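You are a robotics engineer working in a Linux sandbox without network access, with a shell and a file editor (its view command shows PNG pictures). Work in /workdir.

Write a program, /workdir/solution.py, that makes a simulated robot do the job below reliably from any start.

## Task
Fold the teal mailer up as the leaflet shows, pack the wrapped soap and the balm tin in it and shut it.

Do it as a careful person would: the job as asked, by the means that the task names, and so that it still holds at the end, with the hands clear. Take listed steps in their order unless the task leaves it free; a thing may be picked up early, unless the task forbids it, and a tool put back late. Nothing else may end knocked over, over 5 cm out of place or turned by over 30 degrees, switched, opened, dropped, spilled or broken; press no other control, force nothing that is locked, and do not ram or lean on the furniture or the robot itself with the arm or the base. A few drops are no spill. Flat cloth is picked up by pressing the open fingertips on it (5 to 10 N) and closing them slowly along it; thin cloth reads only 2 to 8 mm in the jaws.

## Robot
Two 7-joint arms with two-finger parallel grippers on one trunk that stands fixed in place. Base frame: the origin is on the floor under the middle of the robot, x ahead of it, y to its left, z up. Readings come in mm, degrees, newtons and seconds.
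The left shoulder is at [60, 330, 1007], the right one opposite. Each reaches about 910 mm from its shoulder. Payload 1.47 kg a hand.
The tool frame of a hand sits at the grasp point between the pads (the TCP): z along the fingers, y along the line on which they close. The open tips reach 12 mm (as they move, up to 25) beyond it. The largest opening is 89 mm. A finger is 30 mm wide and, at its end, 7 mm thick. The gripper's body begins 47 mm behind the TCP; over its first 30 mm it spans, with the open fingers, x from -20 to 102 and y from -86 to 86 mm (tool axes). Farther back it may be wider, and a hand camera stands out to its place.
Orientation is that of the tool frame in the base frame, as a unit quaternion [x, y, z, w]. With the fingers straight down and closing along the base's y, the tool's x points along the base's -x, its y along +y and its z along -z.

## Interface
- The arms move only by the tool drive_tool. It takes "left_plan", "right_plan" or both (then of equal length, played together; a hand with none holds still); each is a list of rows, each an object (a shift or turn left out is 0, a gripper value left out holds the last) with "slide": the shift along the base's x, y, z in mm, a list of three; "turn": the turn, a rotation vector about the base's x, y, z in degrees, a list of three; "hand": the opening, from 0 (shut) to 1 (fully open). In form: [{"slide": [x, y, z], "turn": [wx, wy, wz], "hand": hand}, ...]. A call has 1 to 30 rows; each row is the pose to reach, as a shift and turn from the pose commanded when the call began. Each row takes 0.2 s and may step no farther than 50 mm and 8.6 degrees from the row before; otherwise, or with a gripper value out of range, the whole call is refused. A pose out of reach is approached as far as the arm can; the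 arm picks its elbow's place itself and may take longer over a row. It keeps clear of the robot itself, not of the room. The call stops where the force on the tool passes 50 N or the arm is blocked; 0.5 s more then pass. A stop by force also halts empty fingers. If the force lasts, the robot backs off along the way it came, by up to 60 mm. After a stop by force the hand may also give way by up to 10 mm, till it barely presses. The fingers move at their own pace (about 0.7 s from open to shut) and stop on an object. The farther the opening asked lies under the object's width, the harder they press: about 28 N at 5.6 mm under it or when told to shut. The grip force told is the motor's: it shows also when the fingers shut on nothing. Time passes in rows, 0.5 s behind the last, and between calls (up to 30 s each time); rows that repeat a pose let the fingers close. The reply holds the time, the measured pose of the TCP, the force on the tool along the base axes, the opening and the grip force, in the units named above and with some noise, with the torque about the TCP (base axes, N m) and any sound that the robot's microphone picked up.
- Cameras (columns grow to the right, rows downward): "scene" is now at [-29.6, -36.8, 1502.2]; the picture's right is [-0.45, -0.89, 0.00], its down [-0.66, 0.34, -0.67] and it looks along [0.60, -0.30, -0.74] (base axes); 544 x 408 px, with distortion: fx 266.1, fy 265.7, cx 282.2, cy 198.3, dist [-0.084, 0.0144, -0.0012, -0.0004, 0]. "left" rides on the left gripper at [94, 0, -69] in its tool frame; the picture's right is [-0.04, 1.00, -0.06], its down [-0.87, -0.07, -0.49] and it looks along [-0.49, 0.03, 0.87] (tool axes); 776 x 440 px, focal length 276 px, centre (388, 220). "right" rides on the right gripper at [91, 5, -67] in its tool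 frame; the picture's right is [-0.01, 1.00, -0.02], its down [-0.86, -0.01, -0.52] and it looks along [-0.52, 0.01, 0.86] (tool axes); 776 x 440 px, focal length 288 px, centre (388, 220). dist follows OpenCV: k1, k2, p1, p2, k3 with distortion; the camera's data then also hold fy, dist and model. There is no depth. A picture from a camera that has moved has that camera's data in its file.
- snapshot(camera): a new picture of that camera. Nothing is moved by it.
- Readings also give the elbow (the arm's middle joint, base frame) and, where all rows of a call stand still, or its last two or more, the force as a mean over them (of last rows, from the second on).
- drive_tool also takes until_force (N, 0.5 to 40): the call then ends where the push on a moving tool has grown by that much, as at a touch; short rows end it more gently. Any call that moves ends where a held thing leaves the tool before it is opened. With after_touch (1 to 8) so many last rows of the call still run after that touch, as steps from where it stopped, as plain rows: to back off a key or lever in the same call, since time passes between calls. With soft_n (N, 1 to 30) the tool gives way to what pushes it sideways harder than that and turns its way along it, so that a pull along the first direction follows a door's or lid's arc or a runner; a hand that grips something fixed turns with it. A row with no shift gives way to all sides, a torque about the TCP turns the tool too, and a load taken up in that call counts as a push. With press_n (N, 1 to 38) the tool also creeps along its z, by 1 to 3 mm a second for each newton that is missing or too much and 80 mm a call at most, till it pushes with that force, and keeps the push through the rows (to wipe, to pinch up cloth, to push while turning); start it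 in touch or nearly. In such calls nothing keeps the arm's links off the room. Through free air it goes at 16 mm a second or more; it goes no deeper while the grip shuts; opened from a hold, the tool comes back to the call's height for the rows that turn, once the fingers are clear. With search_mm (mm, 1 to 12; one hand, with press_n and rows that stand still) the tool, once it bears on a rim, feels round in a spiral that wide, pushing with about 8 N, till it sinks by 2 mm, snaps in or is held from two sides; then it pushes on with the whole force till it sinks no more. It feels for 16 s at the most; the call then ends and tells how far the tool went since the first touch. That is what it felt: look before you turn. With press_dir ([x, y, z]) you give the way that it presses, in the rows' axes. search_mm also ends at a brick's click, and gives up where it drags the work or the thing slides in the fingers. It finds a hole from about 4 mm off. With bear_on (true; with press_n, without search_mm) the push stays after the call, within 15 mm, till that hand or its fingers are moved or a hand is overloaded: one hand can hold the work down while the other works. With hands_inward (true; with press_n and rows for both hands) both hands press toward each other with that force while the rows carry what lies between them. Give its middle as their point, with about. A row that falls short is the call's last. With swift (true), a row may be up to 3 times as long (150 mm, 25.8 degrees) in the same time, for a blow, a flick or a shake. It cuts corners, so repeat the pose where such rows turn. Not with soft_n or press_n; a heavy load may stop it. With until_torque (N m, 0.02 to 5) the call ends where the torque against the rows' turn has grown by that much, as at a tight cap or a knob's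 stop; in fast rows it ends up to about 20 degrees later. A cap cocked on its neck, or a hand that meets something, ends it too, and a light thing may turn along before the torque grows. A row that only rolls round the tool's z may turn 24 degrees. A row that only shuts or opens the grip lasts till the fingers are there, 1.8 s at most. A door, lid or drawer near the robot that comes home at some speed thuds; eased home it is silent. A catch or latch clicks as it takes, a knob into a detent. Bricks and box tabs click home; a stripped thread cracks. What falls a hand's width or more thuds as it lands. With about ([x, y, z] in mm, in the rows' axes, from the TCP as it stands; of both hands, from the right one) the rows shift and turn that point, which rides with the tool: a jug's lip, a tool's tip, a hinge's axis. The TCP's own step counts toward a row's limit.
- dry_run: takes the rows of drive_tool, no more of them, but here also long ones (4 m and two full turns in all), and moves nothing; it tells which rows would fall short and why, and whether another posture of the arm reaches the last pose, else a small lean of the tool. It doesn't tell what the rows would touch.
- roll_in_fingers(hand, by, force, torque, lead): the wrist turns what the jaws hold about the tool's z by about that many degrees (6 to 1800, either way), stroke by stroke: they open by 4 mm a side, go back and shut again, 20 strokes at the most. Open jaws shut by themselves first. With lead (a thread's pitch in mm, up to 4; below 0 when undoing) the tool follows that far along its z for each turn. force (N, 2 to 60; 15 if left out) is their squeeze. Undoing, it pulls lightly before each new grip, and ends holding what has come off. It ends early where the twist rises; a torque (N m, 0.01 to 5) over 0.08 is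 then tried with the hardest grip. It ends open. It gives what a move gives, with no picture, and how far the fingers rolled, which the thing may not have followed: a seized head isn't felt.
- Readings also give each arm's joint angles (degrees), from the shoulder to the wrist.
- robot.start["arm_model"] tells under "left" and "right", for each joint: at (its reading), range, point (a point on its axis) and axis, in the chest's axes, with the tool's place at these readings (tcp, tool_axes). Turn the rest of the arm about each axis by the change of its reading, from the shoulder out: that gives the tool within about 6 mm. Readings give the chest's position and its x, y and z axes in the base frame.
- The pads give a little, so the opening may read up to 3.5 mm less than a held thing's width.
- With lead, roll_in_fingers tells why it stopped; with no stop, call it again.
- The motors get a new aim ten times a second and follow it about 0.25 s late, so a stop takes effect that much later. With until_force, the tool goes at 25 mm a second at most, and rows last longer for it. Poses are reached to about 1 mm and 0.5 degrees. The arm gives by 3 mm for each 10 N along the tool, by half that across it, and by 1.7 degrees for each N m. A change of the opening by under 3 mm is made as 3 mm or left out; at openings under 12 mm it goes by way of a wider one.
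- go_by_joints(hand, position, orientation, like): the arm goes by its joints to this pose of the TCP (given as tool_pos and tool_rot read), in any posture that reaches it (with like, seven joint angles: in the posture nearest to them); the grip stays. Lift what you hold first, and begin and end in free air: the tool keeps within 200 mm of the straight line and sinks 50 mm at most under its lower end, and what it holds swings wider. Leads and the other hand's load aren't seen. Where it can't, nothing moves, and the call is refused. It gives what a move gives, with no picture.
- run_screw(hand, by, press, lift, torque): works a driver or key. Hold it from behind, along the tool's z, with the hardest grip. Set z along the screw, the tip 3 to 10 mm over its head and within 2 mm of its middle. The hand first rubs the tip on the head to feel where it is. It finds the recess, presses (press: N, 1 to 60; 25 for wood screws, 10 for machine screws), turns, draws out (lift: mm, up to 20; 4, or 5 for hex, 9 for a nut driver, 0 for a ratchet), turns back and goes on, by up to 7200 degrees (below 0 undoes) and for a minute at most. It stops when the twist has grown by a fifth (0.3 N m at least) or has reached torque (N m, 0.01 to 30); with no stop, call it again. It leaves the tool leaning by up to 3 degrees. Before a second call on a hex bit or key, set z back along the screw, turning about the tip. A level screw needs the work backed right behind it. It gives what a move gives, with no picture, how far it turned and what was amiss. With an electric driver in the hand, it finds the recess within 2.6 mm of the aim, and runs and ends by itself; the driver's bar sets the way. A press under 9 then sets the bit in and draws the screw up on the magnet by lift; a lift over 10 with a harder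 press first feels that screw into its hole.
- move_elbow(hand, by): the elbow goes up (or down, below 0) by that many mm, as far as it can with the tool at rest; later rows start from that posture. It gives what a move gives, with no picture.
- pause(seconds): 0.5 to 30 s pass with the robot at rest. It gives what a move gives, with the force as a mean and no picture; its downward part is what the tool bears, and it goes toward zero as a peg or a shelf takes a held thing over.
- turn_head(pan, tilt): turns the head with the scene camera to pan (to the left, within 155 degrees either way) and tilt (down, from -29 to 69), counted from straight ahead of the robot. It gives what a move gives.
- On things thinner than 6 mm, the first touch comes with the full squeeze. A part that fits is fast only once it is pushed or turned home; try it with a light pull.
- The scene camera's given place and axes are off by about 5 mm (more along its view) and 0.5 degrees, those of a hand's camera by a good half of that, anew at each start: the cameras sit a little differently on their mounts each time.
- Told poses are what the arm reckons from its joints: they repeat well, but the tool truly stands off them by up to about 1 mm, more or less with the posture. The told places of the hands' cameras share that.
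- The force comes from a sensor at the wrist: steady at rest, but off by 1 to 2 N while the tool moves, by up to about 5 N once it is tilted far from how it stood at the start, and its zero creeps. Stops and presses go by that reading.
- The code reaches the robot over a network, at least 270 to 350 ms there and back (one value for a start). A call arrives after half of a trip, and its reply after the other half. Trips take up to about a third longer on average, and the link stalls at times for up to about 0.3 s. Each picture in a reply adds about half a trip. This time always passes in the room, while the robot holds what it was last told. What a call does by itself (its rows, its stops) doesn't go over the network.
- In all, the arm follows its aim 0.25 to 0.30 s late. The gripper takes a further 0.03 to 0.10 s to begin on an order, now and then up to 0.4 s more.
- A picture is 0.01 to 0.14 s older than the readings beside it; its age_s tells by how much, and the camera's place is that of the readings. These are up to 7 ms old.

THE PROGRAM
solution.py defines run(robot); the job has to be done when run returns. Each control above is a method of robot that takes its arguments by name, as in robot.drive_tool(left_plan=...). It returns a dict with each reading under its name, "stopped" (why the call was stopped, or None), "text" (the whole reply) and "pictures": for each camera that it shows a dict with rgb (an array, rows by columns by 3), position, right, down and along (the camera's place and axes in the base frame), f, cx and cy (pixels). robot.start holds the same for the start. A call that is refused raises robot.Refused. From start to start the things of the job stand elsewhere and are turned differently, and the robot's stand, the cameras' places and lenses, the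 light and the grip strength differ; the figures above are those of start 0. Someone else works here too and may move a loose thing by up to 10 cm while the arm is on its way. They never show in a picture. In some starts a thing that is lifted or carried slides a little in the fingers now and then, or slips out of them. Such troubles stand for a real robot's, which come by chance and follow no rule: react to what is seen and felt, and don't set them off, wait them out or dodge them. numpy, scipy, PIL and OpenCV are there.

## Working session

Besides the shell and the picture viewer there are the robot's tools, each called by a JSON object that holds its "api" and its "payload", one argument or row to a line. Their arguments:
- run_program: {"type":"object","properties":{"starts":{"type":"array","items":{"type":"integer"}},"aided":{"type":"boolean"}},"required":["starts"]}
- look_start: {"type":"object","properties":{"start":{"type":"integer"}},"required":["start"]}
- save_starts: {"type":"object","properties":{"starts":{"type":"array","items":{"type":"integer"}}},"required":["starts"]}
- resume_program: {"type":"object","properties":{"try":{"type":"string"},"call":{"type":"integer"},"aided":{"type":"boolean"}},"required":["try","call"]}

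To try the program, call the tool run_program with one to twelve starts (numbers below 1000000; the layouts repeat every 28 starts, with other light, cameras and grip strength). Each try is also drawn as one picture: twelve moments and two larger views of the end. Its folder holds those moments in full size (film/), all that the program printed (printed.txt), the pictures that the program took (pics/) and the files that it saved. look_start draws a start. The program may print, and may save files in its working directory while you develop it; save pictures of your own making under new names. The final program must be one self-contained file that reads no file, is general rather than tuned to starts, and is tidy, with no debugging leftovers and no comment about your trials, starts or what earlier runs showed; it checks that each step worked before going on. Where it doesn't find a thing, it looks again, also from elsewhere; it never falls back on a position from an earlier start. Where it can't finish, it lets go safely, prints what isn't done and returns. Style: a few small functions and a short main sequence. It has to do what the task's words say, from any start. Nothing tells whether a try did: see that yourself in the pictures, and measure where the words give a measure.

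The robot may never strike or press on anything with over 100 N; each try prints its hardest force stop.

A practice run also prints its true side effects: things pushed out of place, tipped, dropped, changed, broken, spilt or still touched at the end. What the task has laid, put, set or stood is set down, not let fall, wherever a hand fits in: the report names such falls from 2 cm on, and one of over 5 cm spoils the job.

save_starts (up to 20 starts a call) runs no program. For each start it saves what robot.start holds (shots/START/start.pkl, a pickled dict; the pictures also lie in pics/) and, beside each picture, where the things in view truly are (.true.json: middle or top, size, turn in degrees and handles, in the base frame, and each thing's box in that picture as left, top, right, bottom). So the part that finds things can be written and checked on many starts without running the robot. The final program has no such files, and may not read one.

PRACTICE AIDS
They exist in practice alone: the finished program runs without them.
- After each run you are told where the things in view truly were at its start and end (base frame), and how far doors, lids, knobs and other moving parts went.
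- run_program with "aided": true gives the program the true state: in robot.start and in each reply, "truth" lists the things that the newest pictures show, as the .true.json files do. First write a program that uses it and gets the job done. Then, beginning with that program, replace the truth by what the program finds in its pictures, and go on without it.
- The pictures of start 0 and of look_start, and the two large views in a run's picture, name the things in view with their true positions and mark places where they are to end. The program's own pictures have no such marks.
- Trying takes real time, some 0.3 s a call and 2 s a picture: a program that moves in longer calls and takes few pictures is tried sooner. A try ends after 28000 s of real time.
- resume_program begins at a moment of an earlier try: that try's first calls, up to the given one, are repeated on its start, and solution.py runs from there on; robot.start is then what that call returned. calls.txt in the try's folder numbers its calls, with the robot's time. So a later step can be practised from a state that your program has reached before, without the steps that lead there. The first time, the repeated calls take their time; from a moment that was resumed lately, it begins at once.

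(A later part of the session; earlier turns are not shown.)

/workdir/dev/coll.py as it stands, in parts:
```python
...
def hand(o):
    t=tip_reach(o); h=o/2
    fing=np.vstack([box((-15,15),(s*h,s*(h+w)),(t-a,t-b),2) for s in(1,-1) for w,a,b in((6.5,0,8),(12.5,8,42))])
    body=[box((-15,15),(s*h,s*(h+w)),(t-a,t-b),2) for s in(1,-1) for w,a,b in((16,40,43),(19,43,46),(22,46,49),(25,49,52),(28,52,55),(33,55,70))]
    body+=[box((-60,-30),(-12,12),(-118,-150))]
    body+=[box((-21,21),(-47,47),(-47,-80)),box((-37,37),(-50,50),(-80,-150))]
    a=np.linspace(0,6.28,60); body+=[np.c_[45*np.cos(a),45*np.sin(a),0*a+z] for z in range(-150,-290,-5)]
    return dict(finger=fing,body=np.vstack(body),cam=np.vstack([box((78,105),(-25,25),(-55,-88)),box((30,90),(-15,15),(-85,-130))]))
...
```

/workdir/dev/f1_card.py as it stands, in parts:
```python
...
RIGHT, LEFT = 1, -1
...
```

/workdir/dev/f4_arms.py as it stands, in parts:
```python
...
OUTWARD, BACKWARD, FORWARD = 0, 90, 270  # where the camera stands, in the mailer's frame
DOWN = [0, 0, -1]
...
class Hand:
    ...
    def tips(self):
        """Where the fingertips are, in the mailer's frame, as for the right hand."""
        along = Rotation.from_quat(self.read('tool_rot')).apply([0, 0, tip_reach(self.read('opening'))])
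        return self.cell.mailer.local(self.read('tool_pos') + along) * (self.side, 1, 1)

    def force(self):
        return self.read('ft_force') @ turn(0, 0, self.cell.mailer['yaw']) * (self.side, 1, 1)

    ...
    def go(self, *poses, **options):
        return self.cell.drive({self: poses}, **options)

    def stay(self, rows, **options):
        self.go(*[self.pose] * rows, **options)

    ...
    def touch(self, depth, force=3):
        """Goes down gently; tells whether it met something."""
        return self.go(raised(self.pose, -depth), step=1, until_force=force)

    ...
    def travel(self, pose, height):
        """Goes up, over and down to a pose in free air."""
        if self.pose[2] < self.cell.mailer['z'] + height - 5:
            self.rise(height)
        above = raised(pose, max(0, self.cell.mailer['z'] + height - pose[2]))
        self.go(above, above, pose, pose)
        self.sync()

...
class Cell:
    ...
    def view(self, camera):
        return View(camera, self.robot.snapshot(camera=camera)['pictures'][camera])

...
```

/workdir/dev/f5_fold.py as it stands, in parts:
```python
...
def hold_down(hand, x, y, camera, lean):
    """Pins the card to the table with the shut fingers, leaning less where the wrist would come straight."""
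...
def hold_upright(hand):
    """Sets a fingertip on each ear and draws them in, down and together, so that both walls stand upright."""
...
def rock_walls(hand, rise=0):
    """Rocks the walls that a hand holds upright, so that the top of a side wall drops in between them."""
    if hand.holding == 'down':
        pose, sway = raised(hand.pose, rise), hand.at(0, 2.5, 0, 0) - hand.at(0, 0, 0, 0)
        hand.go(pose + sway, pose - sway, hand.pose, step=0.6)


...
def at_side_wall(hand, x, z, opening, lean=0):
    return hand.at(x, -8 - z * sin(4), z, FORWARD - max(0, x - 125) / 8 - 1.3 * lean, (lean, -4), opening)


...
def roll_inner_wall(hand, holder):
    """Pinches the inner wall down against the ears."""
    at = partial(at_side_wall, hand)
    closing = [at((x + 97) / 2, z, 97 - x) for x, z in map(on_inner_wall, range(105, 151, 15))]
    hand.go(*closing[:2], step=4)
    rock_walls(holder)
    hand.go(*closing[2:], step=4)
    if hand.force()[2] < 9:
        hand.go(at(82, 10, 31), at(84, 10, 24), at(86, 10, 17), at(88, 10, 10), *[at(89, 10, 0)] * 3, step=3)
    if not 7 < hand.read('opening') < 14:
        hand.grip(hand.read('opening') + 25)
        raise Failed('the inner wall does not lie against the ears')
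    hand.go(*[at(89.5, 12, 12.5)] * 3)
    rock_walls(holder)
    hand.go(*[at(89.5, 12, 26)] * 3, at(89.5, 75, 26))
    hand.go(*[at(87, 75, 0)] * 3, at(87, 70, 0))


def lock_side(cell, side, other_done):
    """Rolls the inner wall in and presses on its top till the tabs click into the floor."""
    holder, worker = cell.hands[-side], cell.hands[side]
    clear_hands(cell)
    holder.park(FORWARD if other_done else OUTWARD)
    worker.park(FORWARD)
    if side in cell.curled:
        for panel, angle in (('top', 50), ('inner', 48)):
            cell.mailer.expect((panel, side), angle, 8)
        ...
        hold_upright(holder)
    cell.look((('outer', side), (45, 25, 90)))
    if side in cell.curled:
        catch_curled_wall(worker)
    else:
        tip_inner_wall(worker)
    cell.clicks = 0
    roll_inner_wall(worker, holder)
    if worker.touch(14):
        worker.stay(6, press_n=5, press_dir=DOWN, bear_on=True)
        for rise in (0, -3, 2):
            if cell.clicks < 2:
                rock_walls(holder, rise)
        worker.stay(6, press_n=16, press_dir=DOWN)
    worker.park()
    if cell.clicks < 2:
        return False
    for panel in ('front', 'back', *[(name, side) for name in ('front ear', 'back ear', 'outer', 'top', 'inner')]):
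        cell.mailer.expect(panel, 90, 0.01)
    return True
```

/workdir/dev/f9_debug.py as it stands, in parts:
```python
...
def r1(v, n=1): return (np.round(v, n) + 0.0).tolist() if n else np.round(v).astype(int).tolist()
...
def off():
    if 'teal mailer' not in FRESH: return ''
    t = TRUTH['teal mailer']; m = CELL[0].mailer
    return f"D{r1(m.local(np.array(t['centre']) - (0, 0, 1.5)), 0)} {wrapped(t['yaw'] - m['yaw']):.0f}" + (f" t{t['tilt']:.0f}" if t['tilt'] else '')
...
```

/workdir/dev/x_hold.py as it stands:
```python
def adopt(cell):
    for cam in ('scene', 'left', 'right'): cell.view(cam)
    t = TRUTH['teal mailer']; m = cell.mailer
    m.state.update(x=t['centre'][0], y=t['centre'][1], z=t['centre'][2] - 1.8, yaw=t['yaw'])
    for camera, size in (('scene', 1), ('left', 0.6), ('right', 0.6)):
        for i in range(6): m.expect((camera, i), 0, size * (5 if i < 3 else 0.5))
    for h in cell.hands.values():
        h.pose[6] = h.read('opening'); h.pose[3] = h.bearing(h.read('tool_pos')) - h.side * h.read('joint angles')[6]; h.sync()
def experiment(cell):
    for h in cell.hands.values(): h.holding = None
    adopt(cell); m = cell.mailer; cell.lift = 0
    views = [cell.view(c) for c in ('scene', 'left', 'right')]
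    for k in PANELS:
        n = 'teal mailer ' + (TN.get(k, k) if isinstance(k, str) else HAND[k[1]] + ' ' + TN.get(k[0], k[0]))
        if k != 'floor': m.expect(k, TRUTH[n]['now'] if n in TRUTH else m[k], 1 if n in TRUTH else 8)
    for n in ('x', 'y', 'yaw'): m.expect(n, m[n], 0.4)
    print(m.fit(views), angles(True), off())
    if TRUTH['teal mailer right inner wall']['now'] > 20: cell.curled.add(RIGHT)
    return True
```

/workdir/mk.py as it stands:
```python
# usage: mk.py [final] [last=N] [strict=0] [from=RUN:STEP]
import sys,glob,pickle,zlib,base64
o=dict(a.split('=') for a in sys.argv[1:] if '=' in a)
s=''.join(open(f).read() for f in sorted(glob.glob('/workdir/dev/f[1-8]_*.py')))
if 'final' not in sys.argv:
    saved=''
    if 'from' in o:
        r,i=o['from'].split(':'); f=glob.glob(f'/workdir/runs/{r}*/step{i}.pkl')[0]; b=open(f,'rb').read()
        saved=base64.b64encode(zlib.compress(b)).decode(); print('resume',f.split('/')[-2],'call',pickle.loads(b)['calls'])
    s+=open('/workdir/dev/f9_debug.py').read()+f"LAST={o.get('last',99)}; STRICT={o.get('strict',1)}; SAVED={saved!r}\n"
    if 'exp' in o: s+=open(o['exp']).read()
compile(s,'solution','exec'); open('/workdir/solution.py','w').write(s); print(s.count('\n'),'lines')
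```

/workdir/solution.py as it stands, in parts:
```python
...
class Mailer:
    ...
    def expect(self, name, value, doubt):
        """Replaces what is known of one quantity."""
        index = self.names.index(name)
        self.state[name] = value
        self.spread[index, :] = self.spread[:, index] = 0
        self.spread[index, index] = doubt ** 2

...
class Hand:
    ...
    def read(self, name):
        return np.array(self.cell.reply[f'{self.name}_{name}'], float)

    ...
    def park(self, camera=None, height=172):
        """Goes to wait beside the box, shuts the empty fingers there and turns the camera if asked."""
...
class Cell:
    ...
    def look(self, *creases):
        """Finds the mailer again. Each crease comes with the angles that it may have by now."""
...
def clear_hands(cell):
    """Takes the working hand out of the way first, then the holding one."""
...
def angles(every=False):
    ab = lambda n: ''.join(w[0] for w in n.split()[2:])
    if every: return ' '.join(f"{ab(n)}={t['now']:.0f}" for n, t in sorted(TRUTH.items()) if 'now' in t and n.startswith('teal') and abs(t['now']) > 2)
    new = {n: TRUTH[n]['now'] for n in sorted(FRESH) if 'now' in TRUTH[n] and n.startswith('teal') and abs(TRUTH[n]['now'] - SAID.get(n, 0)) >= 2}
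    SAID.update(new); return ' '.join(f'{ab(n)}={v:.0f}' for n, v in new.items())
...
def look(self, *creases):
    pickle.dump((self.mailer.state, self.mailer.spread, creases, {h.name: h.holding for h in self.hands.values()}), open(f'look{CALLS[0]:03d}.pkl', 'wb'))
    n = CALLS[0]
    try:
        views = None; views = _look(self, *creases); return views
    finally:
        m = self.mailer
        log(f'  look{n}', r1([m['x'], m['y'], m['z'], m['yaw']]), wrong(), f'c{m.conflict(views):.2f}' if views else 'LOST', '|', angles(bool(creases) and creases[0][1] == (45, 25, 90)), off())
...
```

{"api": "resume_program", "payload": {
  "try": "100_start123",
  "call": 246,
  "aided": true
}}

```text
start 123: the program ran to its end; ended at 640 s after 4 calls; force stops 0; side effects: gift box left front ear is still touched; gift box left back ear is still touched; gift box right roll is still touched; picture: runs/102_start123/film.png
truly, at the start (base frame, mm): teal mailer middle [416.0, -54.0, 749.0], turned -61.0 degrees; wrapped soap middle [678.0, -199.0, 756.0], turned 153.0 degrees; teal mailer inside top [420.0, -52.0, 750.0], turned -61.0 degrees; balm tin middle [646.0, -386.0, 757.0], turned 66.0 degrees; teal mailer right front ear middle [398.0, -196.0, 749.0], turned to -0.0 degrees (shut 90.0, open 0.0); teal mailer left outer wall middle [357.0, 53.0, 749.0], turned to -0.0 degrees (shut 90.0, open 0.0); teal mailer left wall top middle [341.0, 82.0, 749.0], turned to 0.0 degrees (shut 90.0, open 0.0); teal mailer left back ear middle [435.0, 87.0, 749.0], turned to 0.0 degrees (shut 90.0, open 0.0); teal mailer right inner wall middle [508.0, -219.0, 749.0], turned to 0.0 degrees (shut 90.0, open 0.0); teal mailer left inner wall middle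 [325.0, 110.0, 749.0], turned to 0.0 degrees (shut 90.0, open 0.0); teal mailer right wall top middle [492.0, -191.0, 749.0], turned to 0.0 degrees (shut 90.0, open 0.0); teal mailer left front ear middle [287.0, 5.0, 749.0], turned to -0.0 degrees (shut 90.0, open 0.0); teal mailer back wall middle [492.0, -12.0, 749.0], turned to -0.0 degrees (shut 90.0, open 0.0); teal mailer right outer wall middle [476.0, -162.0, 749.0], turned to -0.0 degrees (shut 90.0, open 0.0); teal mailer front wall middle [341.0, -96.0, 749.0], turned to 0.0 degrees (shut 90.0, open 0.0); teal mailer left lid wing middle [516.0, 119.0, 749.0], turned to 0.0 degrees (shut 90.0, open 0.0)
truly, at the end (base frame, mm): teal mailer middle [472.0, -29.0, 749.0], turned -92.0 degrees; wrapped soap middle [678.0, -199.0, 756.0], turned 153.0 degrees; teal mailer inside top [476.0, -29.0, 750.0], turned -92.0 degrees; balm tin middle [646.0, -386.0, 757.0], turned 66.0 degrees; teal mailer right wall top middle [469.0, -119.0, 809.0], turned to 70.5 degrees (shut 90.0, open 0.0); teal mailer left wall top middle [477.0, 104.0, 797.0], turned to 4.0 degrees (shut 90.0, open 0.0); teal mailer left front ear middle [445.0, 63.0, 776.0], turned to 87.8 degrees (shut 90.0, open 0.0); teal mailer left outer wall middle [477.0, 83.0, 772.0], turned to 50.8 degrees (shut 90.0, open 0.0); teal mailer left back ear middle [508.0, 61.0, 778.0], turned to 86.1 degrees (shut 90.0, open 0.0); teal mailer right inner wall middle [469.0, -115.0, 781.0], turned to 108.5 degrees (shut 90.0, open 0.0); teal mailer right outer wall middle [469.0, -122.0, 778.0], turned to 89.8 degrees (shut 90.0, open 0.0); teal mailer right front ear middle [438.0, -118.0, 776.0], turned to 89.5 degrees (shut 90.0, open 0.0); teal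 mailer left inner wall middle [478.0, 122.0, 824.0], turned to 1.3 degrees (shut 90.0, open 0.0); teal mailer left lid wing middle [537.0, 72.0, 863.0], turned to 0.0 degrees (shut 90.0, open 0.0); teal mailer right lid wing middle [529.0, -135.0, 863.0], turned to 1.3 degrees (shut 90.0, open 0.0); teal mailer front wall middle [416.0, -27.0, 778.0], turned to 91.4 degrees (shut 90.0, open 0.0)
truly, parts that move: teal mailer right front ear turns from 90 (shut) to 0 (open) degrees: -0 at the start, -7.8 to 133.2 on the way, 89.5 at the end; teal mailer left outer wall turns from 90 (shut) to 0 (open) degrees: -0 at the start, -0 to 94.5 on the way, 50.8 at the end; teal mailer left wall top turns from 90 (shut) to 0 (open) degrees: 0 at the start, -0.3 to 15.3 on the way, 4 at the end; teal mailer left back ear turns from 90 (shut) to 0 (open) degrees: 0 at the start, -5.4 to 134.1 on the way, 86.1 at the end; teal mailer right inner wall turns from 90 (shut) to 0 (open) degrees: 0 at the start, 0 to 109.9 on the way, 108.5 at the end; teal mailer left inner wall turns from 90 (shut) to 0 (open) degrees: 0 at the start, 0 to 12.4 on the way, 1.3 at the end; teal mailer right wall top turns from 90 (shut) to 0 (open) degrees: 0 at the start, 0 to 99.4 on the way, 70.5 at the end; teal mailer left front ear turns from 90 (shut) to 0 (open) degrees: -0 at the start, -7.8 to 137.4 on the way, 87.8 at the end
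fw=91 lbe=86 lfe=88 low=51 lwt=4 rbe=90 rfe=90 riw=108 row=90 rwt=70 D[0, 0, 0] 0
 [0.0, 0.0, 1.8] None; inside [-0.1, 4.0, 2.8] None; right wall top [90.0, 0.1, 61.8] 70.5; left wall top [-133.1, 0.4, 49.8] 4.0; left front ear [-91.0, -30.2, 28.8] 87.8; left outer wall [-112.1, 1.1, 24.8] 50.8; left back ear [-91.2, 32.8, 30.8] 86.1; right inner wall [86.1, 0.0, 33.8] 108.5; right outer wall [93.0, 0.2, 30.8] 89.8; right front ear [90.1, -30.9, 28.8] 89.5; left inner wall [-151.1, 0.7, 76.8] 1.3; right back ear [89.9, 32.2, 30.8] 89.5; left lid wing [-103.2, 61.4, 115.8] 0.0; right lid wing [103.9, 60.7, 115.8] 1.3; front wall [0.0, -56.0, 30.8] 91.4; right [87.6, -12.9, 64.2] [1.0, -1.1, 4.7] 0.0
left [88.2, -2.0, 47.3] [0.6, 0.6, 2.2] 20.4
```

```bash
cd /workdir && cp dev/x_hold.py dev/x_seat.py && cat >> dev/x_seat.py <<'E'
_adopted = experiment
def experiment(cell):
    _adopted(cell)
    holder, worker = cell.hands[LEFT], cell.hands[RIGHT]
    def say(w):
        for cam in ('scene', 'left', 'right'): cell.view(cam)
        print(w, 'clicks', cell.clicks, *[f"{n[12:]}={TRUTH[n]['now']}" for n in ('teal mailer front wall', 'teal mailer back wall', 'teal mailer right wall top', 'teal mailer right inner wall') if n in TRUTH], r1(worker.tips()), r1(worker.force()), off())
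    say('start')
    hold_down(holder, 55, -8, OUTWARD, (10, -4)); say('held')
    at = lambda x, y, z: worker.at(x, y, z, FORWARD)
    worker.travel(at(68, -22, 48), 100)
    for y in (-38, -40, -42, -44):
        worker.go(at(68, y, 48), step=1, until_force=6); say(f'y{y}')
    worker.go(at(68, -30, 48), at(68, -22, 80)); say('out')
    worker.go(at_side_wall(worker, 87, 75, 0), at_side_wall(worker, 87, 70, 0))
    worker.touch(14); worker.stay(6, press_n=16, press_dir=DOWN); say('pressed')
    return False
E
python3 mk.py last=11 from=101_start123:10 exp=dev/x_seat.py
```

```text
resume 101_start123 call 211
1795 lines
```

{"api": "resume_program", "payload": {
  "try": "100_start123",
  "call": 262,
  "aided": true
}}

```text
start 123: the program ran to its end; ended at 726 s after 46 calls; force stops 0; side effects: gift box is still touched; gift box right roll is still touched; picture: runs/103_start123/film.png
truly, at the start (base frame, mm): teal mailer middle [416.0, -54.0, 749.0], turned -61.0 degrees; wrapped soap middle [678.0, -199.0, 756.0], turned 153.0 degrees; teal mailer inside top [420.0, -52.0, 750.0], turned -61.0 degrees; balm tin middle [646.0, -386.0, 757.0], turned 66.0 degrees; teal mailer right front ear middle [398.0, -196.0, 749.0], turned to -0.0 degrees (shut 90.0, open 0.0); teal mailer left outer wall middle [357.0, 53.0, 749.0], turned to -0.0 degrees (shut 90.0, open 0.0); teal mailer left wall top middle [341.0, 82.0, 749.0], turned to 0.0 degrees (shut 90.0, open 0.0); teal mailer left back ear middle [435.0, 87.0, 749.0], turned to 0.0 degrees (shut 90.0, open 0.0); teal mailer right inner wall middle [508.0, -219.0, 749.0], turned to 0.0 degrees (shut 90.0, open 0.0); teal mailer left inner wall middle [325.0, 110.0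, 749.0], turned to 0.0 degrees (shut 90.0, open 0.0); teal mailer right wall top middle [492.0, -191.0, 749.0], turned to 0.0 degrees (shut 90.0, open 0.0); teal mailer left front ear middle [287.0, 5.0, 749.0], turned to -0.0 degrees (shut 90.0, open 0.0); teal mailer back wall middle [492.0, -12.0, 749.0], turned to -0.0 degrees (shut 90.0, open 0.0); teal mailer right outer wall middle [476.0, -162.0, 749.0], turned to -0.0 degrees (shut 90.0, open 0.0); teal mailer front wall middle [341.0, -96.0, 749.0], turned to 0.0 degrees (shut 90.0, open 0.0); teal mailer left lid wing middle [516.0, 119.0, 749.0], turned to 0.0 degrees (shut 90.0, open 0.0)
truly, at the end (base frame, mm): teal mailer middle [471.0, -28.0, 749.0], turned -92.0 degrees; wrapped soap middle [678.0, -199.0, 756.0], turned 153.0 degrees; teal mailer inside top [475.0, -28.0, 750.0], turned -92.0 degrees; balm tin middle [646.0, -386.0, 757.0], turned 66.0 degrees; teal mailer right wall top middle [469.0, -117.0, 808.0], turned to 88.7 degrees (shut 90.0, open 0.0); teal mailer left front ear middle [441.0, 66.0, 778.0], turned to 82.6 degrees (shut 90.0, open 0.0); teal mailer left back ear middle [508.0, 65.0, 779.0], turned to 81.6 degrees (shut 90.0, open 0.0); teal mailer right inner wall middle [469.0, -114.0, 779.0], turned to 91.7 degrees (shut 90.0, open 0.0); teal mailer left outer wall middle [475.0, 87.0, 769.0], turned to 43.5 degrees (shut 90.0, open 0.0); teal mailer right outer wall middle [469.0, -121.0, 778.0], turned to 90.4 degrees (shut 90.0, open 0.0); teal mailer right front ear middle [436.0, -117.0, 778.0], turned to 90.0 degrees (shut 90.0, open 0.0); teal mailer right back ear middle [503.0, -119.0, 779.0], turned to 90.0 degrees (shut 90.0, open 0.0); teal mailer front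 wall middle [413.0, -26.0, 778.0], turned to 86.9 degrees (shut 90.0, open 0.0); teal mailer left wall top middle [475.0, 111.0, 792.0], turned to 3.3 degrees (shut 90.0, open 0.0); teal mailer right lid wing middle [534.0, -133.0, 863.0], turned to 1.3 degrees (shut 90.0, open 0.0); teal mailer back wall middle [530.0, -29.0, 778.0], turned to 85.9 degrees (shut 90.0, open 0.0)
truly, parts that move: teal mailer right front ear turns from 90 (shut) to 0 (open) degrees: -0 at the start, -0 to 90.1 on the way, 90 at the end; teal mailer left outer wall turns from 90 (shut) to 0 (open) degrees: -0 at the start, -0 to 50.8 on the way, 43.5 at the end; teal mailer left wall top turns from 90 (shut) to 0 (open) degrees: 0 at the start, 0 to 4 on the way, 3.3 at the end; teal mailer left back ear turns from 90 (shut) to 0 (open) degrees: 0 at the start, 0 to 86.1 on the way, 81.6 at the end; teal mailer right inner wall turns from 90 (shut) to 0 (open) degrees: 0 at the start, 0 to 108.6 on the way, 91.7 at the end; teal mailer left inner wall turns from 90 (shut) to 0 (open) degrees: 0 at the start, 0 to 1.3 on the way, 0.7 at the end; teal mailer right wall top turns from 90 (shut) to 0 (open) degrees: 0 at the start, 0 to 88.7 on the way, 88.7 at the end; teal mailer left front ear turns from 90 (shut) to 0 (open) degrees: -0 at the start, -0 to 88.4 on the way, 82.6 at the end
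True lbe=84 lfe=88 low=50 lwt=4 rbe=90 rfe=90 riw=108 row=90 rwt=71 D[0, 0, 0] -0
start clicks 0 right wall top=71.4 right inner wall=107.6 [176.3, -31.3, 171.2] [-0.1, 0.2, 0.1] D[0, 0, 0] -0
held clicks 0 front wall=91.4 back wall=86.9 right wall top=70.6 right inner wall=108.4 [176.4, -31.8, 171.3] [-0.1, 0.1, 0.3] D[0, 0, 0] -0
y-38 clicks 0 front wall=91.4 back wall=86.7 right wall top=70.5 right inner wall=108.4 [68.0, -38.3, 48.3] [0.0, 0.6, 0.5] D[0, 0, 0] -0
y-40 clicks 0 front wall=89.5 back wall=83.1 right wall top=77.4 right inner wall=101.7 [68.1, -38.6, 47.9] [-0.2, 3.8, 0.5] D[0, 0, 0] -0
y-42 clicks 0 front wall=87.1 back wall=83.1 right wall top=77.7 right inner wall=101.4 [68.0, -41.7, 48.3] [0.3, 0.8, 0.2] D[0, 0, 0] -0
y-44 clicks 0 front wall=84.4 back wall=83.1 right wall top=77.9 right inner wall=101.3 [67.6, -44.5, 47.6] [0.1, 0.6, 0.9] D[0, 0, 0] -0
out clicks 0 front wall=84.4 back wall=83.1 right wall top=78.0 right inner wall=101.2 [68.8, -22.1, 80.1] [-0.2, 0.1, 0.3] D[0, 0, 0] -0
pressed clicks 2 front wall=86.9 back wall=85.9 right wall top=88.7 right inner wall=91.8 [85.6, -13.3, 62.4] [2.4, -5.3, 16.1] D[0, 0, 0] -0
```

```bash
cd /workdir && python3 - <<'E'
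p='dev/f5_fold.py'; s=open(p).read()
old=s[s.index("    hand.go(*[at(87, 75, 0)] * 3, at(87, 70, 0))\n"):s.index("def lock_side")]
new='''

def press_top(hand, holder):
    """Presses on the top of a rolled side wall, so that its tabs click into the floor."""
    hand.go(*[at_side_wall(hand, 87, z, 0) for z in (75, 75, 75, 70)])
    if hand.touch(14):
        hand.stay(6, press_n=5, press_dir=DOWN, bear_on=True)
        for rise in (0, -3, 2):
            if hand.cell.clicks < 2:
                rock_walls(holder, rise)
        hand.stay(6, press_n=16, press_dir=DOWN)
    hand.park()


def stays_rolled(cell, side):
    clear_hands(cell)
    cell.look((('top', side), (72,)), (('inner', side), (107,)), (('outer', side), (90, 50, 30)))
    return cell.mailer['outer', side] > 80


def free_top(hand, holder):
    """Eases the front wall out from under the top of a side wall that has come to rest on its edge."""
    def at(y, z):
        return hand.at(68, y, z, FORWARD)

    hold_down(holder, 55, -8, OUTWARD, (10, -4))
    hand.travel(at(-22, 48), 100)
    hand.go(at(-44, 48), step=1, until_force=12)
    hand.go(at(-30, 48), at(-22, 80))
    clear_hands(hand.cell)
    hand.cell.look()


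'''
s=s.replace(old,new)
old=s[s.index("    if worker.touch(14):\n        worker.stay(6, press_n=5"):s.index("    if cell.clicks < 2:\n        return False")]
new='''    press_top(worker, holder)
    if cell.clicks < 2 and not other_done and stays_rolled(cell, side):
        free_top(worker, holder)
        hold_upright(holder)
        worker.travel(at_side_wall(worker, 87, 75, 0), 100)
        press_top(worker, holder)
'''
s=s.replace(old,new)
open(p,'w').write(s)
E
sed -n '/^def roll_inner_wall/,$p' dev/f5_fold.py; sed -n '/^class Mailer/,/^# -----/p' solution.py
cp dev/x_hold.py dev/x_seat.py && cat >> dev/x_seat.py <<'E'
_adopted = experiment
def experiment(cell):
    _adopted(cell)
    holder, worker = cell.hands[LEFT], cell.hands[RIGHT]; holder.holding = 'down'
    m = cell.mailer
    for k, v in ((('outer', 1), 46), (('top', 1), 8), (('inner', 1), 1), ('front', 76), ('back', 88), (('front ear', -1), 73)): m.expect(k, v, 3)
    global lock_side
    real = lock_side; first = []
    def lock_side(cell, side, other_done):
        if first: return real(cell, side, other_done)
        first.append(1)
        if stays_rolled(cell, side):
            free_top(worker, holder); hold_upright(holder)
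            worker.travel(at_side_wall(worker, 87, 75, 0), 100)
            press_top(worker, holder)
        print('clicks', cell.clicks, angles(True))
        if cell.clicks < 2: return False
        for panel in ('front', 'back', *[(name, side) for name in ('front ear', 'back ear', 'outer', 'top', 'inner')]):
            cell.mailer.expect(panel, 90, 0.01)
        return True
    return True
E
python3 mk.py from=101_start123:10 exp=dev/x_seat.py
```

```text
def roll_inner_wall(hand, holder):
    """Pinches the inner wall down against the ears."""
    at = partial(at_side_wall, hand)
    closing = [at((x + 97) / 2, z, 97 - x) for x, z in map(on_inner_wall, range(105, 151, 15))]
    hand.go(*closing[:2], step=4)
    rock_walls(holder)
    hand.go(*closing[2:], step=4)
    if hand.force()[2] < 9:
        hand.go(at(82, 10, 31), at(84, 10, 24), at(86, 10, 17), at(88, 10, 10), *[at(89, 10, 0)] * 3, step=3)
    if not 7 < hand.read('opening') < 14:
        hand.grip(hand.read('opening') + 25)
        raise Failed('the inner wall does not lie against the ears')
    hand.go(*[at(89.5, 12, 12.5)] * 3)
    rock_walls(holder)
    hand.go(*[at(89.5, 12, 26)] * 3, at(89.5, 75, 26))


def press_top(hand, holder):
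    """Presses on the top of a rolled side wall, so that its tabs click into the floor."""
    hand.go(*[at_side_wall(hand, 87, z, 0) for z in (75, 75, 75, 70)])
    if hand.touch(14):
        hand.stay(6, press_n=5, press_dir=DOWN, bear_on=True)
        for rise in (0, -3, 2):
            if hand.cell.clicks < 2:
                rock_walls(holder, rise)
        hand.stay(6, press_n=16, press_dir=DOWN)
    hand.park()


def stays_rolled(cell, side):
    clear_hands(cell)
    cell.look((('top', side), (72,)), (('inner', side), (107,)), (('outer', side), (90, 50, 30)))
    return cell.mailer['outer', side] > 80


def free_top(hand, holder):
    """Eases the front wall out from under the top of a side wall that has come to rest on its edge."""
    def at(y, z):
        return hand.at(68, y, z, FORWARD)

    hold_down(holder, 55, -8, OUTWARD, (10, -4))
    hand.travel(at(-22, 48), 100)
    hand.go(at(-44, 48), step=1, until_force=12)
    hand.go(at(-30, 48), at(-22, 80))
    clear_hands(hand.cell)
    hand.cell.look()


def lock_side(cell, side, other_done):
    """Rolls the inner wall in and presses on its top till the tabs click into the floor."""
    holder, worker = cell.hands[-side], cell.hands[side]
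    clear_hands(cell)
    holder.park(FORWARD if other_done else OUTWARD)
    worker.park(FORWARD)
    if side in cell.curled:
        for panel, angle in (('top', 50), ('inner', 48)):
            cell.mailer.expect((panel, side), angle, 8)
    cell.look((('outer', side), (50, 30, 90)))
    if other_done:
        hold_wall(holder, -8, 25)
    else:
        hold_upright(holder)
    cell.look((('outer', side), (45, 25, 90)))
    if side in cell.curled:
        catch_curled_wall(worker)
    else:
        tip_inner_wall(worker)
    cell.clicks = 0
    roll_inner_wall(worker, holder)
    press_top(worker, holder)
    if cell.clicks < 2 and not other_done and stays_rolled(cell, side):
        free_top(worker, holder)
        hold_upright(holder)
        worker.travel(at_side_wall(worker, 87, 75, 0), 100)
        press_top(worker, holder)
    if cell.clicks < 2:
        return False
    for panel in ('front', 'back', *[(name, side) for name in ('front ear', 'back ear', 'outer', 'top', 'inner')]):
        cell.mailer.expect(panel, 90, 0.01)
    return True
class Mailer:
    """What is known of the mailer's place and folds and of the cameras' errors, as a Kalman filter."""

    def __init__(self):
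        doubts = {'x': 100, 'y': 100, 'z': 15, 'yaw': 30, **{name: 0.01 for name in PANELS if name != 'floor'}}
        for camera, size in (('scene', 1), ('left', 0.6), ('right', 0.6)):
            doubts.update({(camera, i): size * (5 if i < 3 else 0.5) for i in range(6)})
        self.names = list(doubts)
        self.state = dict.fromkeys(self.names, 0.0)
        self.state['z'] = 740.0
        self.spread = np.diag(np.square(list(doubts.values())))

    def __getitem__(self, name):
        return self.state[name]

    @property
    def origin(self):
        return np.array([self['x'], self['y'], self['z']])

    def local(self, points):
        """Points of the room in the mailer's frame."""
        return (points - self.origin) @ turn(0, 0, self['yaw'])

    def doubt(self, name):
        index = self.names.index(name)
        return np.sqrt(self.spread[index, index])

    def expect(self, name, value, doubt):
        """Replaces what is known of one quantity."""
        index = self.names.index(name)
        self.state[name] = value
        self.spread[index, :] = self.spread[:, index] = 0
        self.spread[index, index] = doubt ** 2

    def measure(self, name, value, doubt):
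        """Takes in a direct measurement of one quantity."""
        index = self.names.index(name)
        gain = self.spread[index] / (self.spread[index, index] + doubt ** 2)
        self.state = dict(zip(self.names, list(self.state.values()) + gain * (value - self[name])))
        self.spread = self.spread - np.outer(gain, self.spread[index])

    def misses(self, view, pairs, state):
        """How far the rim lies from the edges found for it, in units of their noise."""
        numbers, flat, edges, steps = pairs
        points = placed(view.panels(state), numbers, flat)
        across = unit(steps - unit(edges) * (steps * unit(edges)).sum(1)[:, None])
        return (points * across).sum(1) / np.hypot(0.5, 0.4 * np.linalg.norm(steps, axis=1))

    def fit(self, views, reaches=(24, 24, 12, 12, 6, 6, 3, 3, 3)):
        """Fits the model's silhouette to the views, and tells whether it matches them."""
        prior, information = np.array(list(self.state.values())), np.linalg.inv(self.spread)
        free = [index for index, name in enumerate(self.names) if self.doubt(name) > 0.02]
        for reach in reaches:
            values = np.array(list(self.state.values()))
            normal, pull = information.copy(), information @ (prior - values)
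            for view in views:
                pairs = match_rim(view, self.state, reach)
                misses = self.misses(view, pairs, self.state)
                slopes = np.zeros((len(misses), len(values)))
                for index in free:
                    nudged = {**self.state, self.names[index]: values[index] + 0.01}
                    slopes[:, index] = (self.misses(view, pairs, nudged) - misses) / 0.01
                weights = 0.15 / (1 + (misses / (0.6 * reach)) ** 2) ** 2
                normal += slopes.T @ (weights[:, None] * slopes)
                pull -= slopes.T @ (weights * misses)
            self.state = dict(zip(self.names, values + np.linalg.solve(normal, pull)))
        self.spread = np.linalg.inv(normal)
        return self.conflict(views) < 0.35

    def conflict(self, views):
        """The share of the silhouette that has table just inside it or card just outside it."""
        right = wrong = 0
        for view in views:
            frames = view.panels(self.state)
            *_, points, steps = silhouette(view, frames)
            if len(points):
                steps = unit(steps) * np.maximum(4, 2 * np.linalg.norm(steps, axis=1))[:, None]
                inside, outside = view.sample(view.layers, np.stack([points - steps, points + steps])) > 0.5
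                right += (inside[:, 0] & outside[:, 1]).sum()
                wrong += (inside[:, 1] & hits_card(frames, points - 2 * steps)
                          | outside[:, 0] & ~hits_card(frames, points + 2 * steps)).sum()
        return (wrong + 10) / (right + wrong + 10)

    def cover(self, views, yaw, shifts):
        """For each shift of the model, how much of its faces is seen as teal rather than as table."""
        points = placed(panel_frames({**self.state, 'yaw': yaw}), *FACE) + shifts[:, None]
        return sum(view.at(view.layers, self.state, points).mean(1) @ (1, -2, 0) for view in views)

    def search(self, views, yaws):
        """Tries the model all over the table and leaves it where it covers most teal."""
        spots = grid(np.arange(200, 900, 16), np.arange(-700, 500, 16), self['z'])
        seen = sum(view.at(view.layers, self.state, spots) for view in views)
        shifts = spots[seen[..., 0] > seen[..., 1]] - self.origin
        if not len(shifts):
            return
        covers = np.array([self.cover(views, yaw, shifts) for yaw in yaws])
        yaw, spot = np.unravel_index(covers.argmax(), covers.shape)
        for name, value in zip(('x', 'y', 'yaw'), (*(self.origin + shifts[spot])[:2], yaws[yaw])):
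            self.expect(name, value, 20)

    def gauge(self, views, name, angles):
        """Takes for one crease the angle that explains the views best; the first, if they don't tell."""
        scores = np.zeros(len(angles))
        for view in views:
            rays, votes = view.votes()
            for i, angle in enumerate(angles):
                scores[i] += votes[hits_card(view.panels({**self.state, name: angle}), rays)].sum()
        scores[0] += 8
        self.expect(name, angles[scores.argmax()], 8)


# ---------------------------------------------------------------- the table and the goods
resume 101_start123 call 211
1828 lines
```

{"api": "resume_program", "payload": {
  "try": "100_start123",
  "call": 252,
  "aided": true
}}

```text
start 123: the program crashed; ended at 663 s after 7 calls; force stops 0; side effects: gift box left front ear is still touched; gift box left back ear is still touched; picture: runs/104_start123/film.png
truly, at the start (base frame, mm): teal mailer middle [416.0, -54.0, 749.0], turned -61.0 degrees; wrapped soap middle [678.0, -199.0, 756.0], turned 153.0 degrees; teal mailer inside top [420.0, -52.0, 750.0], turned -61.0 degrees; balm tin middle [646.0, -386.0, 757.0], turned 66.0 degrees; teal mailer right front ear middle [398.0, -196.0, 749.0], turned to -0.0 degrees (shut 90.0, open 0.0); teal mailer left outer wall middle [357.0, 53.0, 749.0], turned to -0.0 degrees (shut 90.0, open 0.0); teal mailer left wall top middle [341.0, 82.0, 749.0], turned to 0.0 degrees (shut 90.0, open 0.0); teal mailer left back ear middle [435.0, 87.0, 749.0], turned to 0.0 degrees (shut 90.0, open 0.0); teal mailer right inner wall middle [508.0, -219.0, 749.0], turned to 0.0 degrees (shut 90.0, open 0.0); teal mailer left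 inner wall middle [325.0, 110.0, 749.0], turned to 0.0 degrees (shut 90.0, open 0.0); teal mailer right wall top middle [492.0, -191.0, 749.0], turned to 0.0 degrees (shut 90.0, open 0.0); teal mailer left front ear middle [287.0, 5.0, 749.0], turned to -0.0 degrees (shut 90.0, open 0.0); teal mailer back wall middle [492.0, -12.0, 749.0], turned to -0.0 degrees (shut 90.0, open 0.0); teal mailer right outer wall middle [476.0, -162.0, 749.0], turned to -0.0 degrees (shut 90.0, open 0.0); teal mailer front wall middle [341.0, -96.0, 749.0], turned to 0.0 degrees (shut 90.0, open 0.0); teal mailer left lid wing middle [516.0, 119.0, 749.0], turned to 0.0 degrees (shut 90.0, open 0.0)
truly, at the end (base frame, mm): teal mailer middle [472.0, -28.0, 749.0], turned -92.0 degrees; wrapped soap middle [678.0, -199.0, 756.0], turned 153.0 degrees; teal mailer inside top [476.0, -28.0, 750.0], turned -92.0 degrees; balm tin middle [646.0, -386.0, 757.0], turned 66.0 degrees; teal mailer left wall top middle [475.0, 105.0, 797.0], turned to 4.0 degrees (shut 90.0, open 0.0); teal mailer left front ear middle [443.0, 64.0, 776.0], turned to 87.9 degrees (shut 90.0, open 0.0); teal mailer left back ear middle [507.0, 63.0, 778.0], turned to 84.2 degrees (shut 90.0, open 0.0); teal mailer left outer wall middle [475.0, 84.0, 772.0], turned to 50.3 degrees (shut 90.0, open 0.0); teal mailer left inner wall middle [476.0, 123.0, 824.0], turned to 1.3 degrees (shut 90.0, open 0.0); teal mailer left lid wing middle [538.0, 74.0, 863.0], turned to 0.0 degrees (shut 90.0, open 0.0); teal mailer front wall middle [416.0, -27.0, 778.0], turned to 91.4 degrees (shut 90.0, open 0.0); teal mailer back wall middle [530.0, -30.0, 778.0], turned to 87.1 degrees (shut 90.0, open 0.0); teal mailer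 lid middle [535.0, -30.0, 862.0], turned to -1.5 degrees (shut 90.0, open 0.0); teal mailer right lid wing middle [532.0, -134.0, 863.0], turned to 1.3 degrees (shut 90.0, open 0.0); teal mailer right wall top middle [469.0, -118.0, 809.0], turned to 71.4 degrees (shut 90.0, open 0.0); teal mailer tuck flap middle [541.0, -30.0, 943.0], turned to 0.0 degrees (shut 90.0, open 0.0)
truly, parts that move: teal mailer right front ear turns from 90 (shut) to 0 (open) degrees: -0 at the start, -0 to 89.5 on the way, 89.5 at the end; teal mailer left outer wall turns from 90 (shut) to 0 (open) degrees: -0 at the start, -0 to 50.8 on the way, 50.3 at the end; teal mailer left wall top turns from 90 (shut) to 0 (open) degrees: 0 at the start, 0 to 4 on the way, 4 at the end; teal mailer left back ear turns from 90 (shut) to 0 (open) degrees: 0 at the start, 0 to 86.1 on the way, 84.2 at the end; teal mailer right inner wall turns from 90 (shut) to 0 (open) degrees: 0 at the start, 0 to 108.5 on the way, 107.6 at the end; teal mailer left inner wall turns from 90 (shut) to 0 (open) degrees: 0 at the start, 0 to 1.3 on the way, 1.3 at the end; teal mailer right wall top turns from 90 (shut) to 0 (open) degrees: 0 at the start, 0 to 71.6 on the way, 71.4 at the end; teal mailer left front ear turns from 90 (shut) to 0 (open) degrees: -0 at the start, -0 to 88.4 on the way, 87.9 at the end
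True bw=87 fw=91 lbe=84 lfe=88 low=50 lwt=4 rwt=71 D[0, 0, 0] -0
Traceback (most recent call last):
  File "solution.py", line 1768, in run
    if 'experiment' in globals() and not experiment(cell): return
                                         ~~~~~~~~~~^^^^^^
  File "solution.py", line 1810, in experiment
    _adopted(cell)
    ~~~~~~~~^^^^^^
  File "solution.py", line 1806, in experiment
    if TRUTH['teal mailer right inner wall']['now'] > 20: cell.curled.add(RIGHT)
       ~~~~~^^^^^^^^^^^^^^^^^^^^^^^^^^^^^^^^
KeyError: 'teal mailer right inner wall'
```

```bash
cd /workdir && sed -i "s/    if TRUTH\['teal mailer right inner wall'\]\['now'\] > 20: cell.curled.add(RIGHT)/    cell.curled.add(RIGHT)/" dev/x_seat.py && python3 mk.py from=101_start123:10 exp=dev/x_seat.py
```

```text
resume 101_start123 call 211
1828 lines
```

{"api": "resume_program", "payload": {
  "try": "100_start123",
  "call": 252,
  "aided": true
}}

```text
start 123: the program ran to its end; ended at 1192 s after 259 calls; force stops 0; side effects: none; picture: runs/105_start123/film.png
truly, at the start (base frame, mm): teal mailer middle [416.0, -54.0, 749.0], turned -61.0 degrees; wrapped soap middle [678.0, -199.0, 756.0], turned 153.0 degrees; teal mailer inside top [420.0, -52.0, 750.0], turned -61.0 degrees; balm tin middle [646.0, -386.0, 757.0], turned 66.0 degrees; teal mailer right front ear middle [398.0, -196.0, 749.0], turned to -0.0 degrees (shut 90.0, open 0.0); teal mailer left outer wall middle [357.0, 53.0, 749.0], turned to -0.0 degrees (shut 90.0, open 0.0); teal mailer left wall top middle [341.0, 82.0, 749.0], turned to 0.0 degrees (shut 90.0, open 0.0); teal mailer left back ear middle [435.0, 87.0, 749.0], turned to 0.0 degrees (shut 90.0, open 0.0); teal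 mailer right inner wall middle [508.0, -219.0, 749.0], turned to 0.0 degrees (shut 90.0, open 0.0); teal mailer left inner wall middle [325.0, 110.0, 749.0], turned to 0.0 degrees (shut 90.0, open 0.0); teal mailer right wall top middle [492.0, -191.0, 749.0], turned to 0.0 degrees (shut 90.0, open 0.0); teal mailer left front ear middle [287.0, 5.0, 749.0], turned to -0.0 degrees (shut 90.0, open 0.0); teal mailer back wall middle [492.0, -12.0, 749.0], turned to -0.0 degrees (shut 90.0, open 0.0); teal mailer right outer wall middle [476.0, -162.0, 749.0], turned to -0.0 degrees (shut 90.0, open 0.0); teal mailer front wall middle [341.0, -96.0, 749.0], turned to 0.0 degrees (shut 90.0, open 0.0); teal mailer left lid wing middle [516.0, 119.0, 749.0], turned to 0.0 degrees (shut 90.0, open 0.0)
truly, at the end (base frame, mm): teal mailer right wall top middle [483.0, -116.0, 808.0], turned to 87.0 degrees (shut 90.0, open 0.0); teal mailer left wall top middle [492.0, 65.0, 808.0], turned to 91.2 degrees (shut 90.0, open 0.0); teal mailer right outer wall middle [483.0, -119.0, 778.0], turned to 89.5 degrees (shut 90.0, open 0.0); teal mailer right lid wing middle [484.0, -108.0, 784.0], turned to 89.0 degrees (shut 90.0, open 0.0); teal mailer left outer wall middle [492.0, 68.0, 778.0], turned to 89.5 degrees (shut 90.0, open 0.0); teal mailer right inner wall middle [483.0, -112.0, 779.0], turned to 92.3 degrees (shut 90.0, open 0.0); teal mailer left lid wing middle [492.0, 57.0, 784.0], turned to 89.0 degrees (shut 90.0, open 0.0); teal mailer left inner wall middle [492.0, 61.0, 779.0], turned to 88.1 degrees (shut 90.0, open 0.0); teal mailer lid middle [488.0, -26.0, 805.0], turned to 91.5 degrees (shut 90.0, open 0.0); teal mailer front wall middle [431.0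, -23.0, 778.0], turned to 89.4 degrees (shut 90.0, open 0.0); scrap tin middle [351.0, 269.0, 762.0], turned -91.0 degrees; teal mailer back wall middle [544.0, -28.0, 778.0], turned to 90.9 degrees (shut 90.0, open 0.0); knurled top nut middle [380.0, 413.0, 884.0], turned -79.0 degrees; chrome handle middle [348.0, 406.0, 867.0], turned -79.0 degrees; chrome dome middle [380.0, 413.0, 841.0], turned -79.0 degrees; leaflet middle [853.0, -11.0, 880.0], turned -71.0 degrees
truly, parts that move: teal mailer right front ear turns from 90 (shut) to 0 (open) degrees: -0 at the start, -0 to 90 on the way, 89.5 at the end; teal mailer left outer wall turns from 90 (shut) to 0 (open) degrees: -0 at the start, -0 to 90.4 on the way, 89.5 at the end; teal mailer left wall top turns from 90 (shut) to 0 (open) degrees: 0 at the start, 0 to 99.1 on the way, 91.2 at the end; teal mailer left back ear turns from 90 (shut) to 0 (open) degrees: 0 at the start, 0 to 90 on the way, 89.5 at the end; teal mailer right inner wall turns from 90 (shut) to 0 (open) degrees: 0 at the start, 0 to 108.4 on the way, 92.3 at the end; teal mailer left inner wall turns from 90 (shut) to 0 (open) degrees: 0 at the start, 0 to 108.7 on the way, 88.1 at the end; teal mailer right wall top turns from 90 (shut) to 0 (open) degrees: 0 at the start, 0 to 89.9 on the way, 87 at the end; teal mailer left front ear turns from 90 (shut) to 0 (open) degrees: -0 at the start, -0 to 90 on the way, 89.5 at the end
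True bw=87 fw=91 lbe=84 lfe=88 low=50 lwt=4 rwt=71 D[0, 0, 0] -0
clicks 2 bw=86 fw=88 lbe=80 lfe=85 low=35 lwt=3 rbe=90 rfe=90 riw=90 row=90 rwt=89
END ALL #470 bw=91 fw=89 lbe=90 lfe=90 liw=88 llw=89 low=90 lwt=91 l=92 rbe=90 rfe=90 riw=92 rlw=89 row=90 rwt=87 tf=88
```

```bash
cd /workdir && sed -n '/== 10 /,/== 12 /p' runs/105_start123/log.txt | sed 's/ q\[[^]]*\]//' | grep -v "park/\|travel/rise" | cut -c1-190
```

```text
== 10 lock the right inner wall call 218
  look222 [469.8,-27.7,747.2,-91.8] lfe:73/88 c0.10 | rbe=90 D[0,1,0] -0
#228 679s hold_down/travel:723 l[54.9,-7.7,18.0] F[0.0,0.0,0.4] o0 low=47 D[0,1,0] -0
#229 683s hold_down/touch:712 l[54.9,-7.6,7.0] F[0.2,0.0,0.7] o0 low=44 D[0,1,0] -0
#230 686s free_top/hold_down:964 l[53.7,-7.8,4.6] F[0.1,-2.4,31.0] o0  D[0,1,0] -0
#231 687s free_top/hold_down:965 l[53.7,-7.8,4.6] F[0.4,-2.7,31.3] o0  D[0,1,0] -0
#232 690s free_top/travel:723 r[67.5,-22.7,47.9] F[-0.4,0.2,0.5] o0 H[0,-3,31]  D[0,1,0] -0
#233 695s lock_side/free_top:1290 r[68.2,-44.0,48.3] F[-0.2,0.5,0.4] o0 H[0,-3,31] fw=84 lbe=82 lfe=80 riw=102 rwt=78 D[0,1,0] -0
#234 697s lock_side/free_top:1291 r[69.0,-21.8,80.2] F[0.1,0.2,0.4] o0 H[0,-3,31]  D[0,1,0] -0
  look238 [468.7,-26.2,747.2,-91.6] rwt:64/78 c0.09 | rfe=90 D[0,0,0] -0
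#242 710s hold_upright/travel:723 l[98.7,-0.8,65.5] F[0.0,-0.4,0.4] o50 bw=84 D[-1,1,0] -0
#243 713s hold_upright/touch:712 l[98.2,-0.1,58.1] F[0.0,-0.2,1.0] o50 lbe=79 D[-1,1,0] -0
#244 719s lock_side/hold_upright:990 l[89.5,-0.1,44.3] F[0.2,-0.2,10.0] o11 bw=88 fw=91 lfe=86 low=30 D[-1,1,0] -0
#245 721s lock_side/hold_upright:993 l[90.1,-2.1,45.4] F[-0.8,0.2,2.8] o20 fw=89 low=33 D[-1,1,0] -0
  look245 [470.0,-24.1,747.2,-91.9] rwt:64/79 lfe:73/86 lbe:88/80 c0.06 |  D[1,0,1] -0 t1
#248 725s lock_side/travel:723 r[86.4,-12.8,74.6] F[-0.1,0.3,0.3] o0 H[0,0,4]  D[1,0,0] -0
#249 727s lock_side/press_top:1267 r[87.8,-13.1,70.2] F[0.0,0.2,0.7] o0 H[0,0,4]  D[1,0,0] -0
#250 730s press_top/touch:712 r[87.5,-12.5,63.2] F[0.2,0.3,1.2] o0 H[0,0,2] riw=99 rwt=80 D[1,0,0] -0
  !#250 press_top/touch:712 heard: click,click
#251 732s lock_side/press_top:1269 r[87.4,-12.5,62.9] F[-0.3,-0.8,4.3] o0 H[0,0,2]  D[1,0,0] -0
#252 734s lock_side/press_top:1273 r[86.0,-12.5,61.4] F[0.9,-4.8,15.5] o0 H[0,0,2] riw=91 rwt=90 D[1,0,0] -0
== 11 lock the left inner wall call 254
  look262 [470.1,-25.5,747.2,-92.3] lfe:73/82 lbe:88/80 c0.05 |  D[0,-1,0] 0
#268 766s hold_wall/travel:723 r[88.9,-16.0,80.5] F[0.0,0.0,0.5] o30  D[0,-1,0] 0
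#269 769s lock_side/hold_wall:1013 r[90.1,-7.5,25.1] F[-0.1,0.1,0.9] o30  D[0,-1,0] 0
#270 771s hold_wall/grip:707 r[89.9,-7.7,25.1] F[0.2,-0.2,2.7] o10  D[-1,-1,0] 0
  look270 [469.9,-25.1,747.1,-92.5] lfe:73/83 c0.10 | bw=86 fw=88 lbe=80 lfe=83 low=35 lwt=3 rbe=90 rfe=90 riw=91 row=90 rwt=89 D[0,-1,0] 1
#274 776s lock_side/tip_inner_wall:1234 l[254.3,-11.1,39.4] F[-0.1,-0.4,0.4] o0 H[-1,1,2]  D[0,-1,0] 1
#275 783s lock_side/tip_inner_wall:1236 l[121.9,-15.7,104.8] F[0.5,-0.2,0.1] o0 H[1,-1,3] lbe=88 lfe=88 liw=2 low=80 D[0,-1,0] 1
#276 784s lock_side/tip_inner_wall:1236 l[116.4,-15.1,104.9] F[0.5,-0.2,0.5] o0 H[0,0,3] low=82 D[0,-1,0] 1
#277 789s lock_side/tip_inner_wall:1237 l[77.0,-12.1,66.9] F[0.6,-0.3,1.8] o45 H[1,0,2] liw=12 low=90 lwt=75 D[0,0,0] -0
#278 792s lock_side/roll_inner_wall:1252 l[74.3,-11.5,45.2] F[0.6,-0.9,3.3] o45 H[1,-1,5] liw=15 lwt=99 D[0,0,0] 1
#279 794s lock_side/roll_inner_wall:1254 l[80.0,-9.5,29.4] F[-1.2,-0.4,2.5] o32 H[-1,0,0] liw=45 D[0,0,0] -0
#280 798s lock_side/roll_inner_wall:1256 l[89.8,-8.6,11.8] F[1.8,-1.7,7.4] o9 H[2,1,2] liw=109 lwt=71 D[0,0,0] -0
#281 799s lock_side/roll_inner_wall:1260 l[89.1,-9.0,11.4] F[0.4,-0.3,-0.2] o12 H[0,0,2] liw=101 lwt=78 D[-1,0,0] 1
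#282 801s lock_side/roll_inner_wall:1262 l[89.5,-13.5,74.6] F[0.1,-0.2,0.2] o26 H[0,0,2]  D[0,-1,0] 1
#283 803s lock_side/press_top:1267 l[86.7,-12.5,69.9] F[0.2,-0.2,0.3] o0 H[0,0,2]  D[0,-1,0] 1
#284 806s press_top/touch:712 l[86.5,-12.7,64.1] F[0.2,-0.5,0.8] o0 H[0,0,0] liw=98 lwt=81 D[0,0,0] 1
  !#284 press_top/touch:712 heard: click,click
#285 808s lock_side/press_top:1269 l[85.9,-12.3,63.8] F[0.5,-1.0,5.1] o0 H[1,1,0]  D[0,0,0] 1
#286 810s lock_side/press_top:1273 l[84.9,-12.1,62.1] F[0.8,-4.6,15.8] o0 H[2,0,1] liw=88 lwt=92 D[0,0,0] -0
== 12 pack the wrapped soap call 288
```

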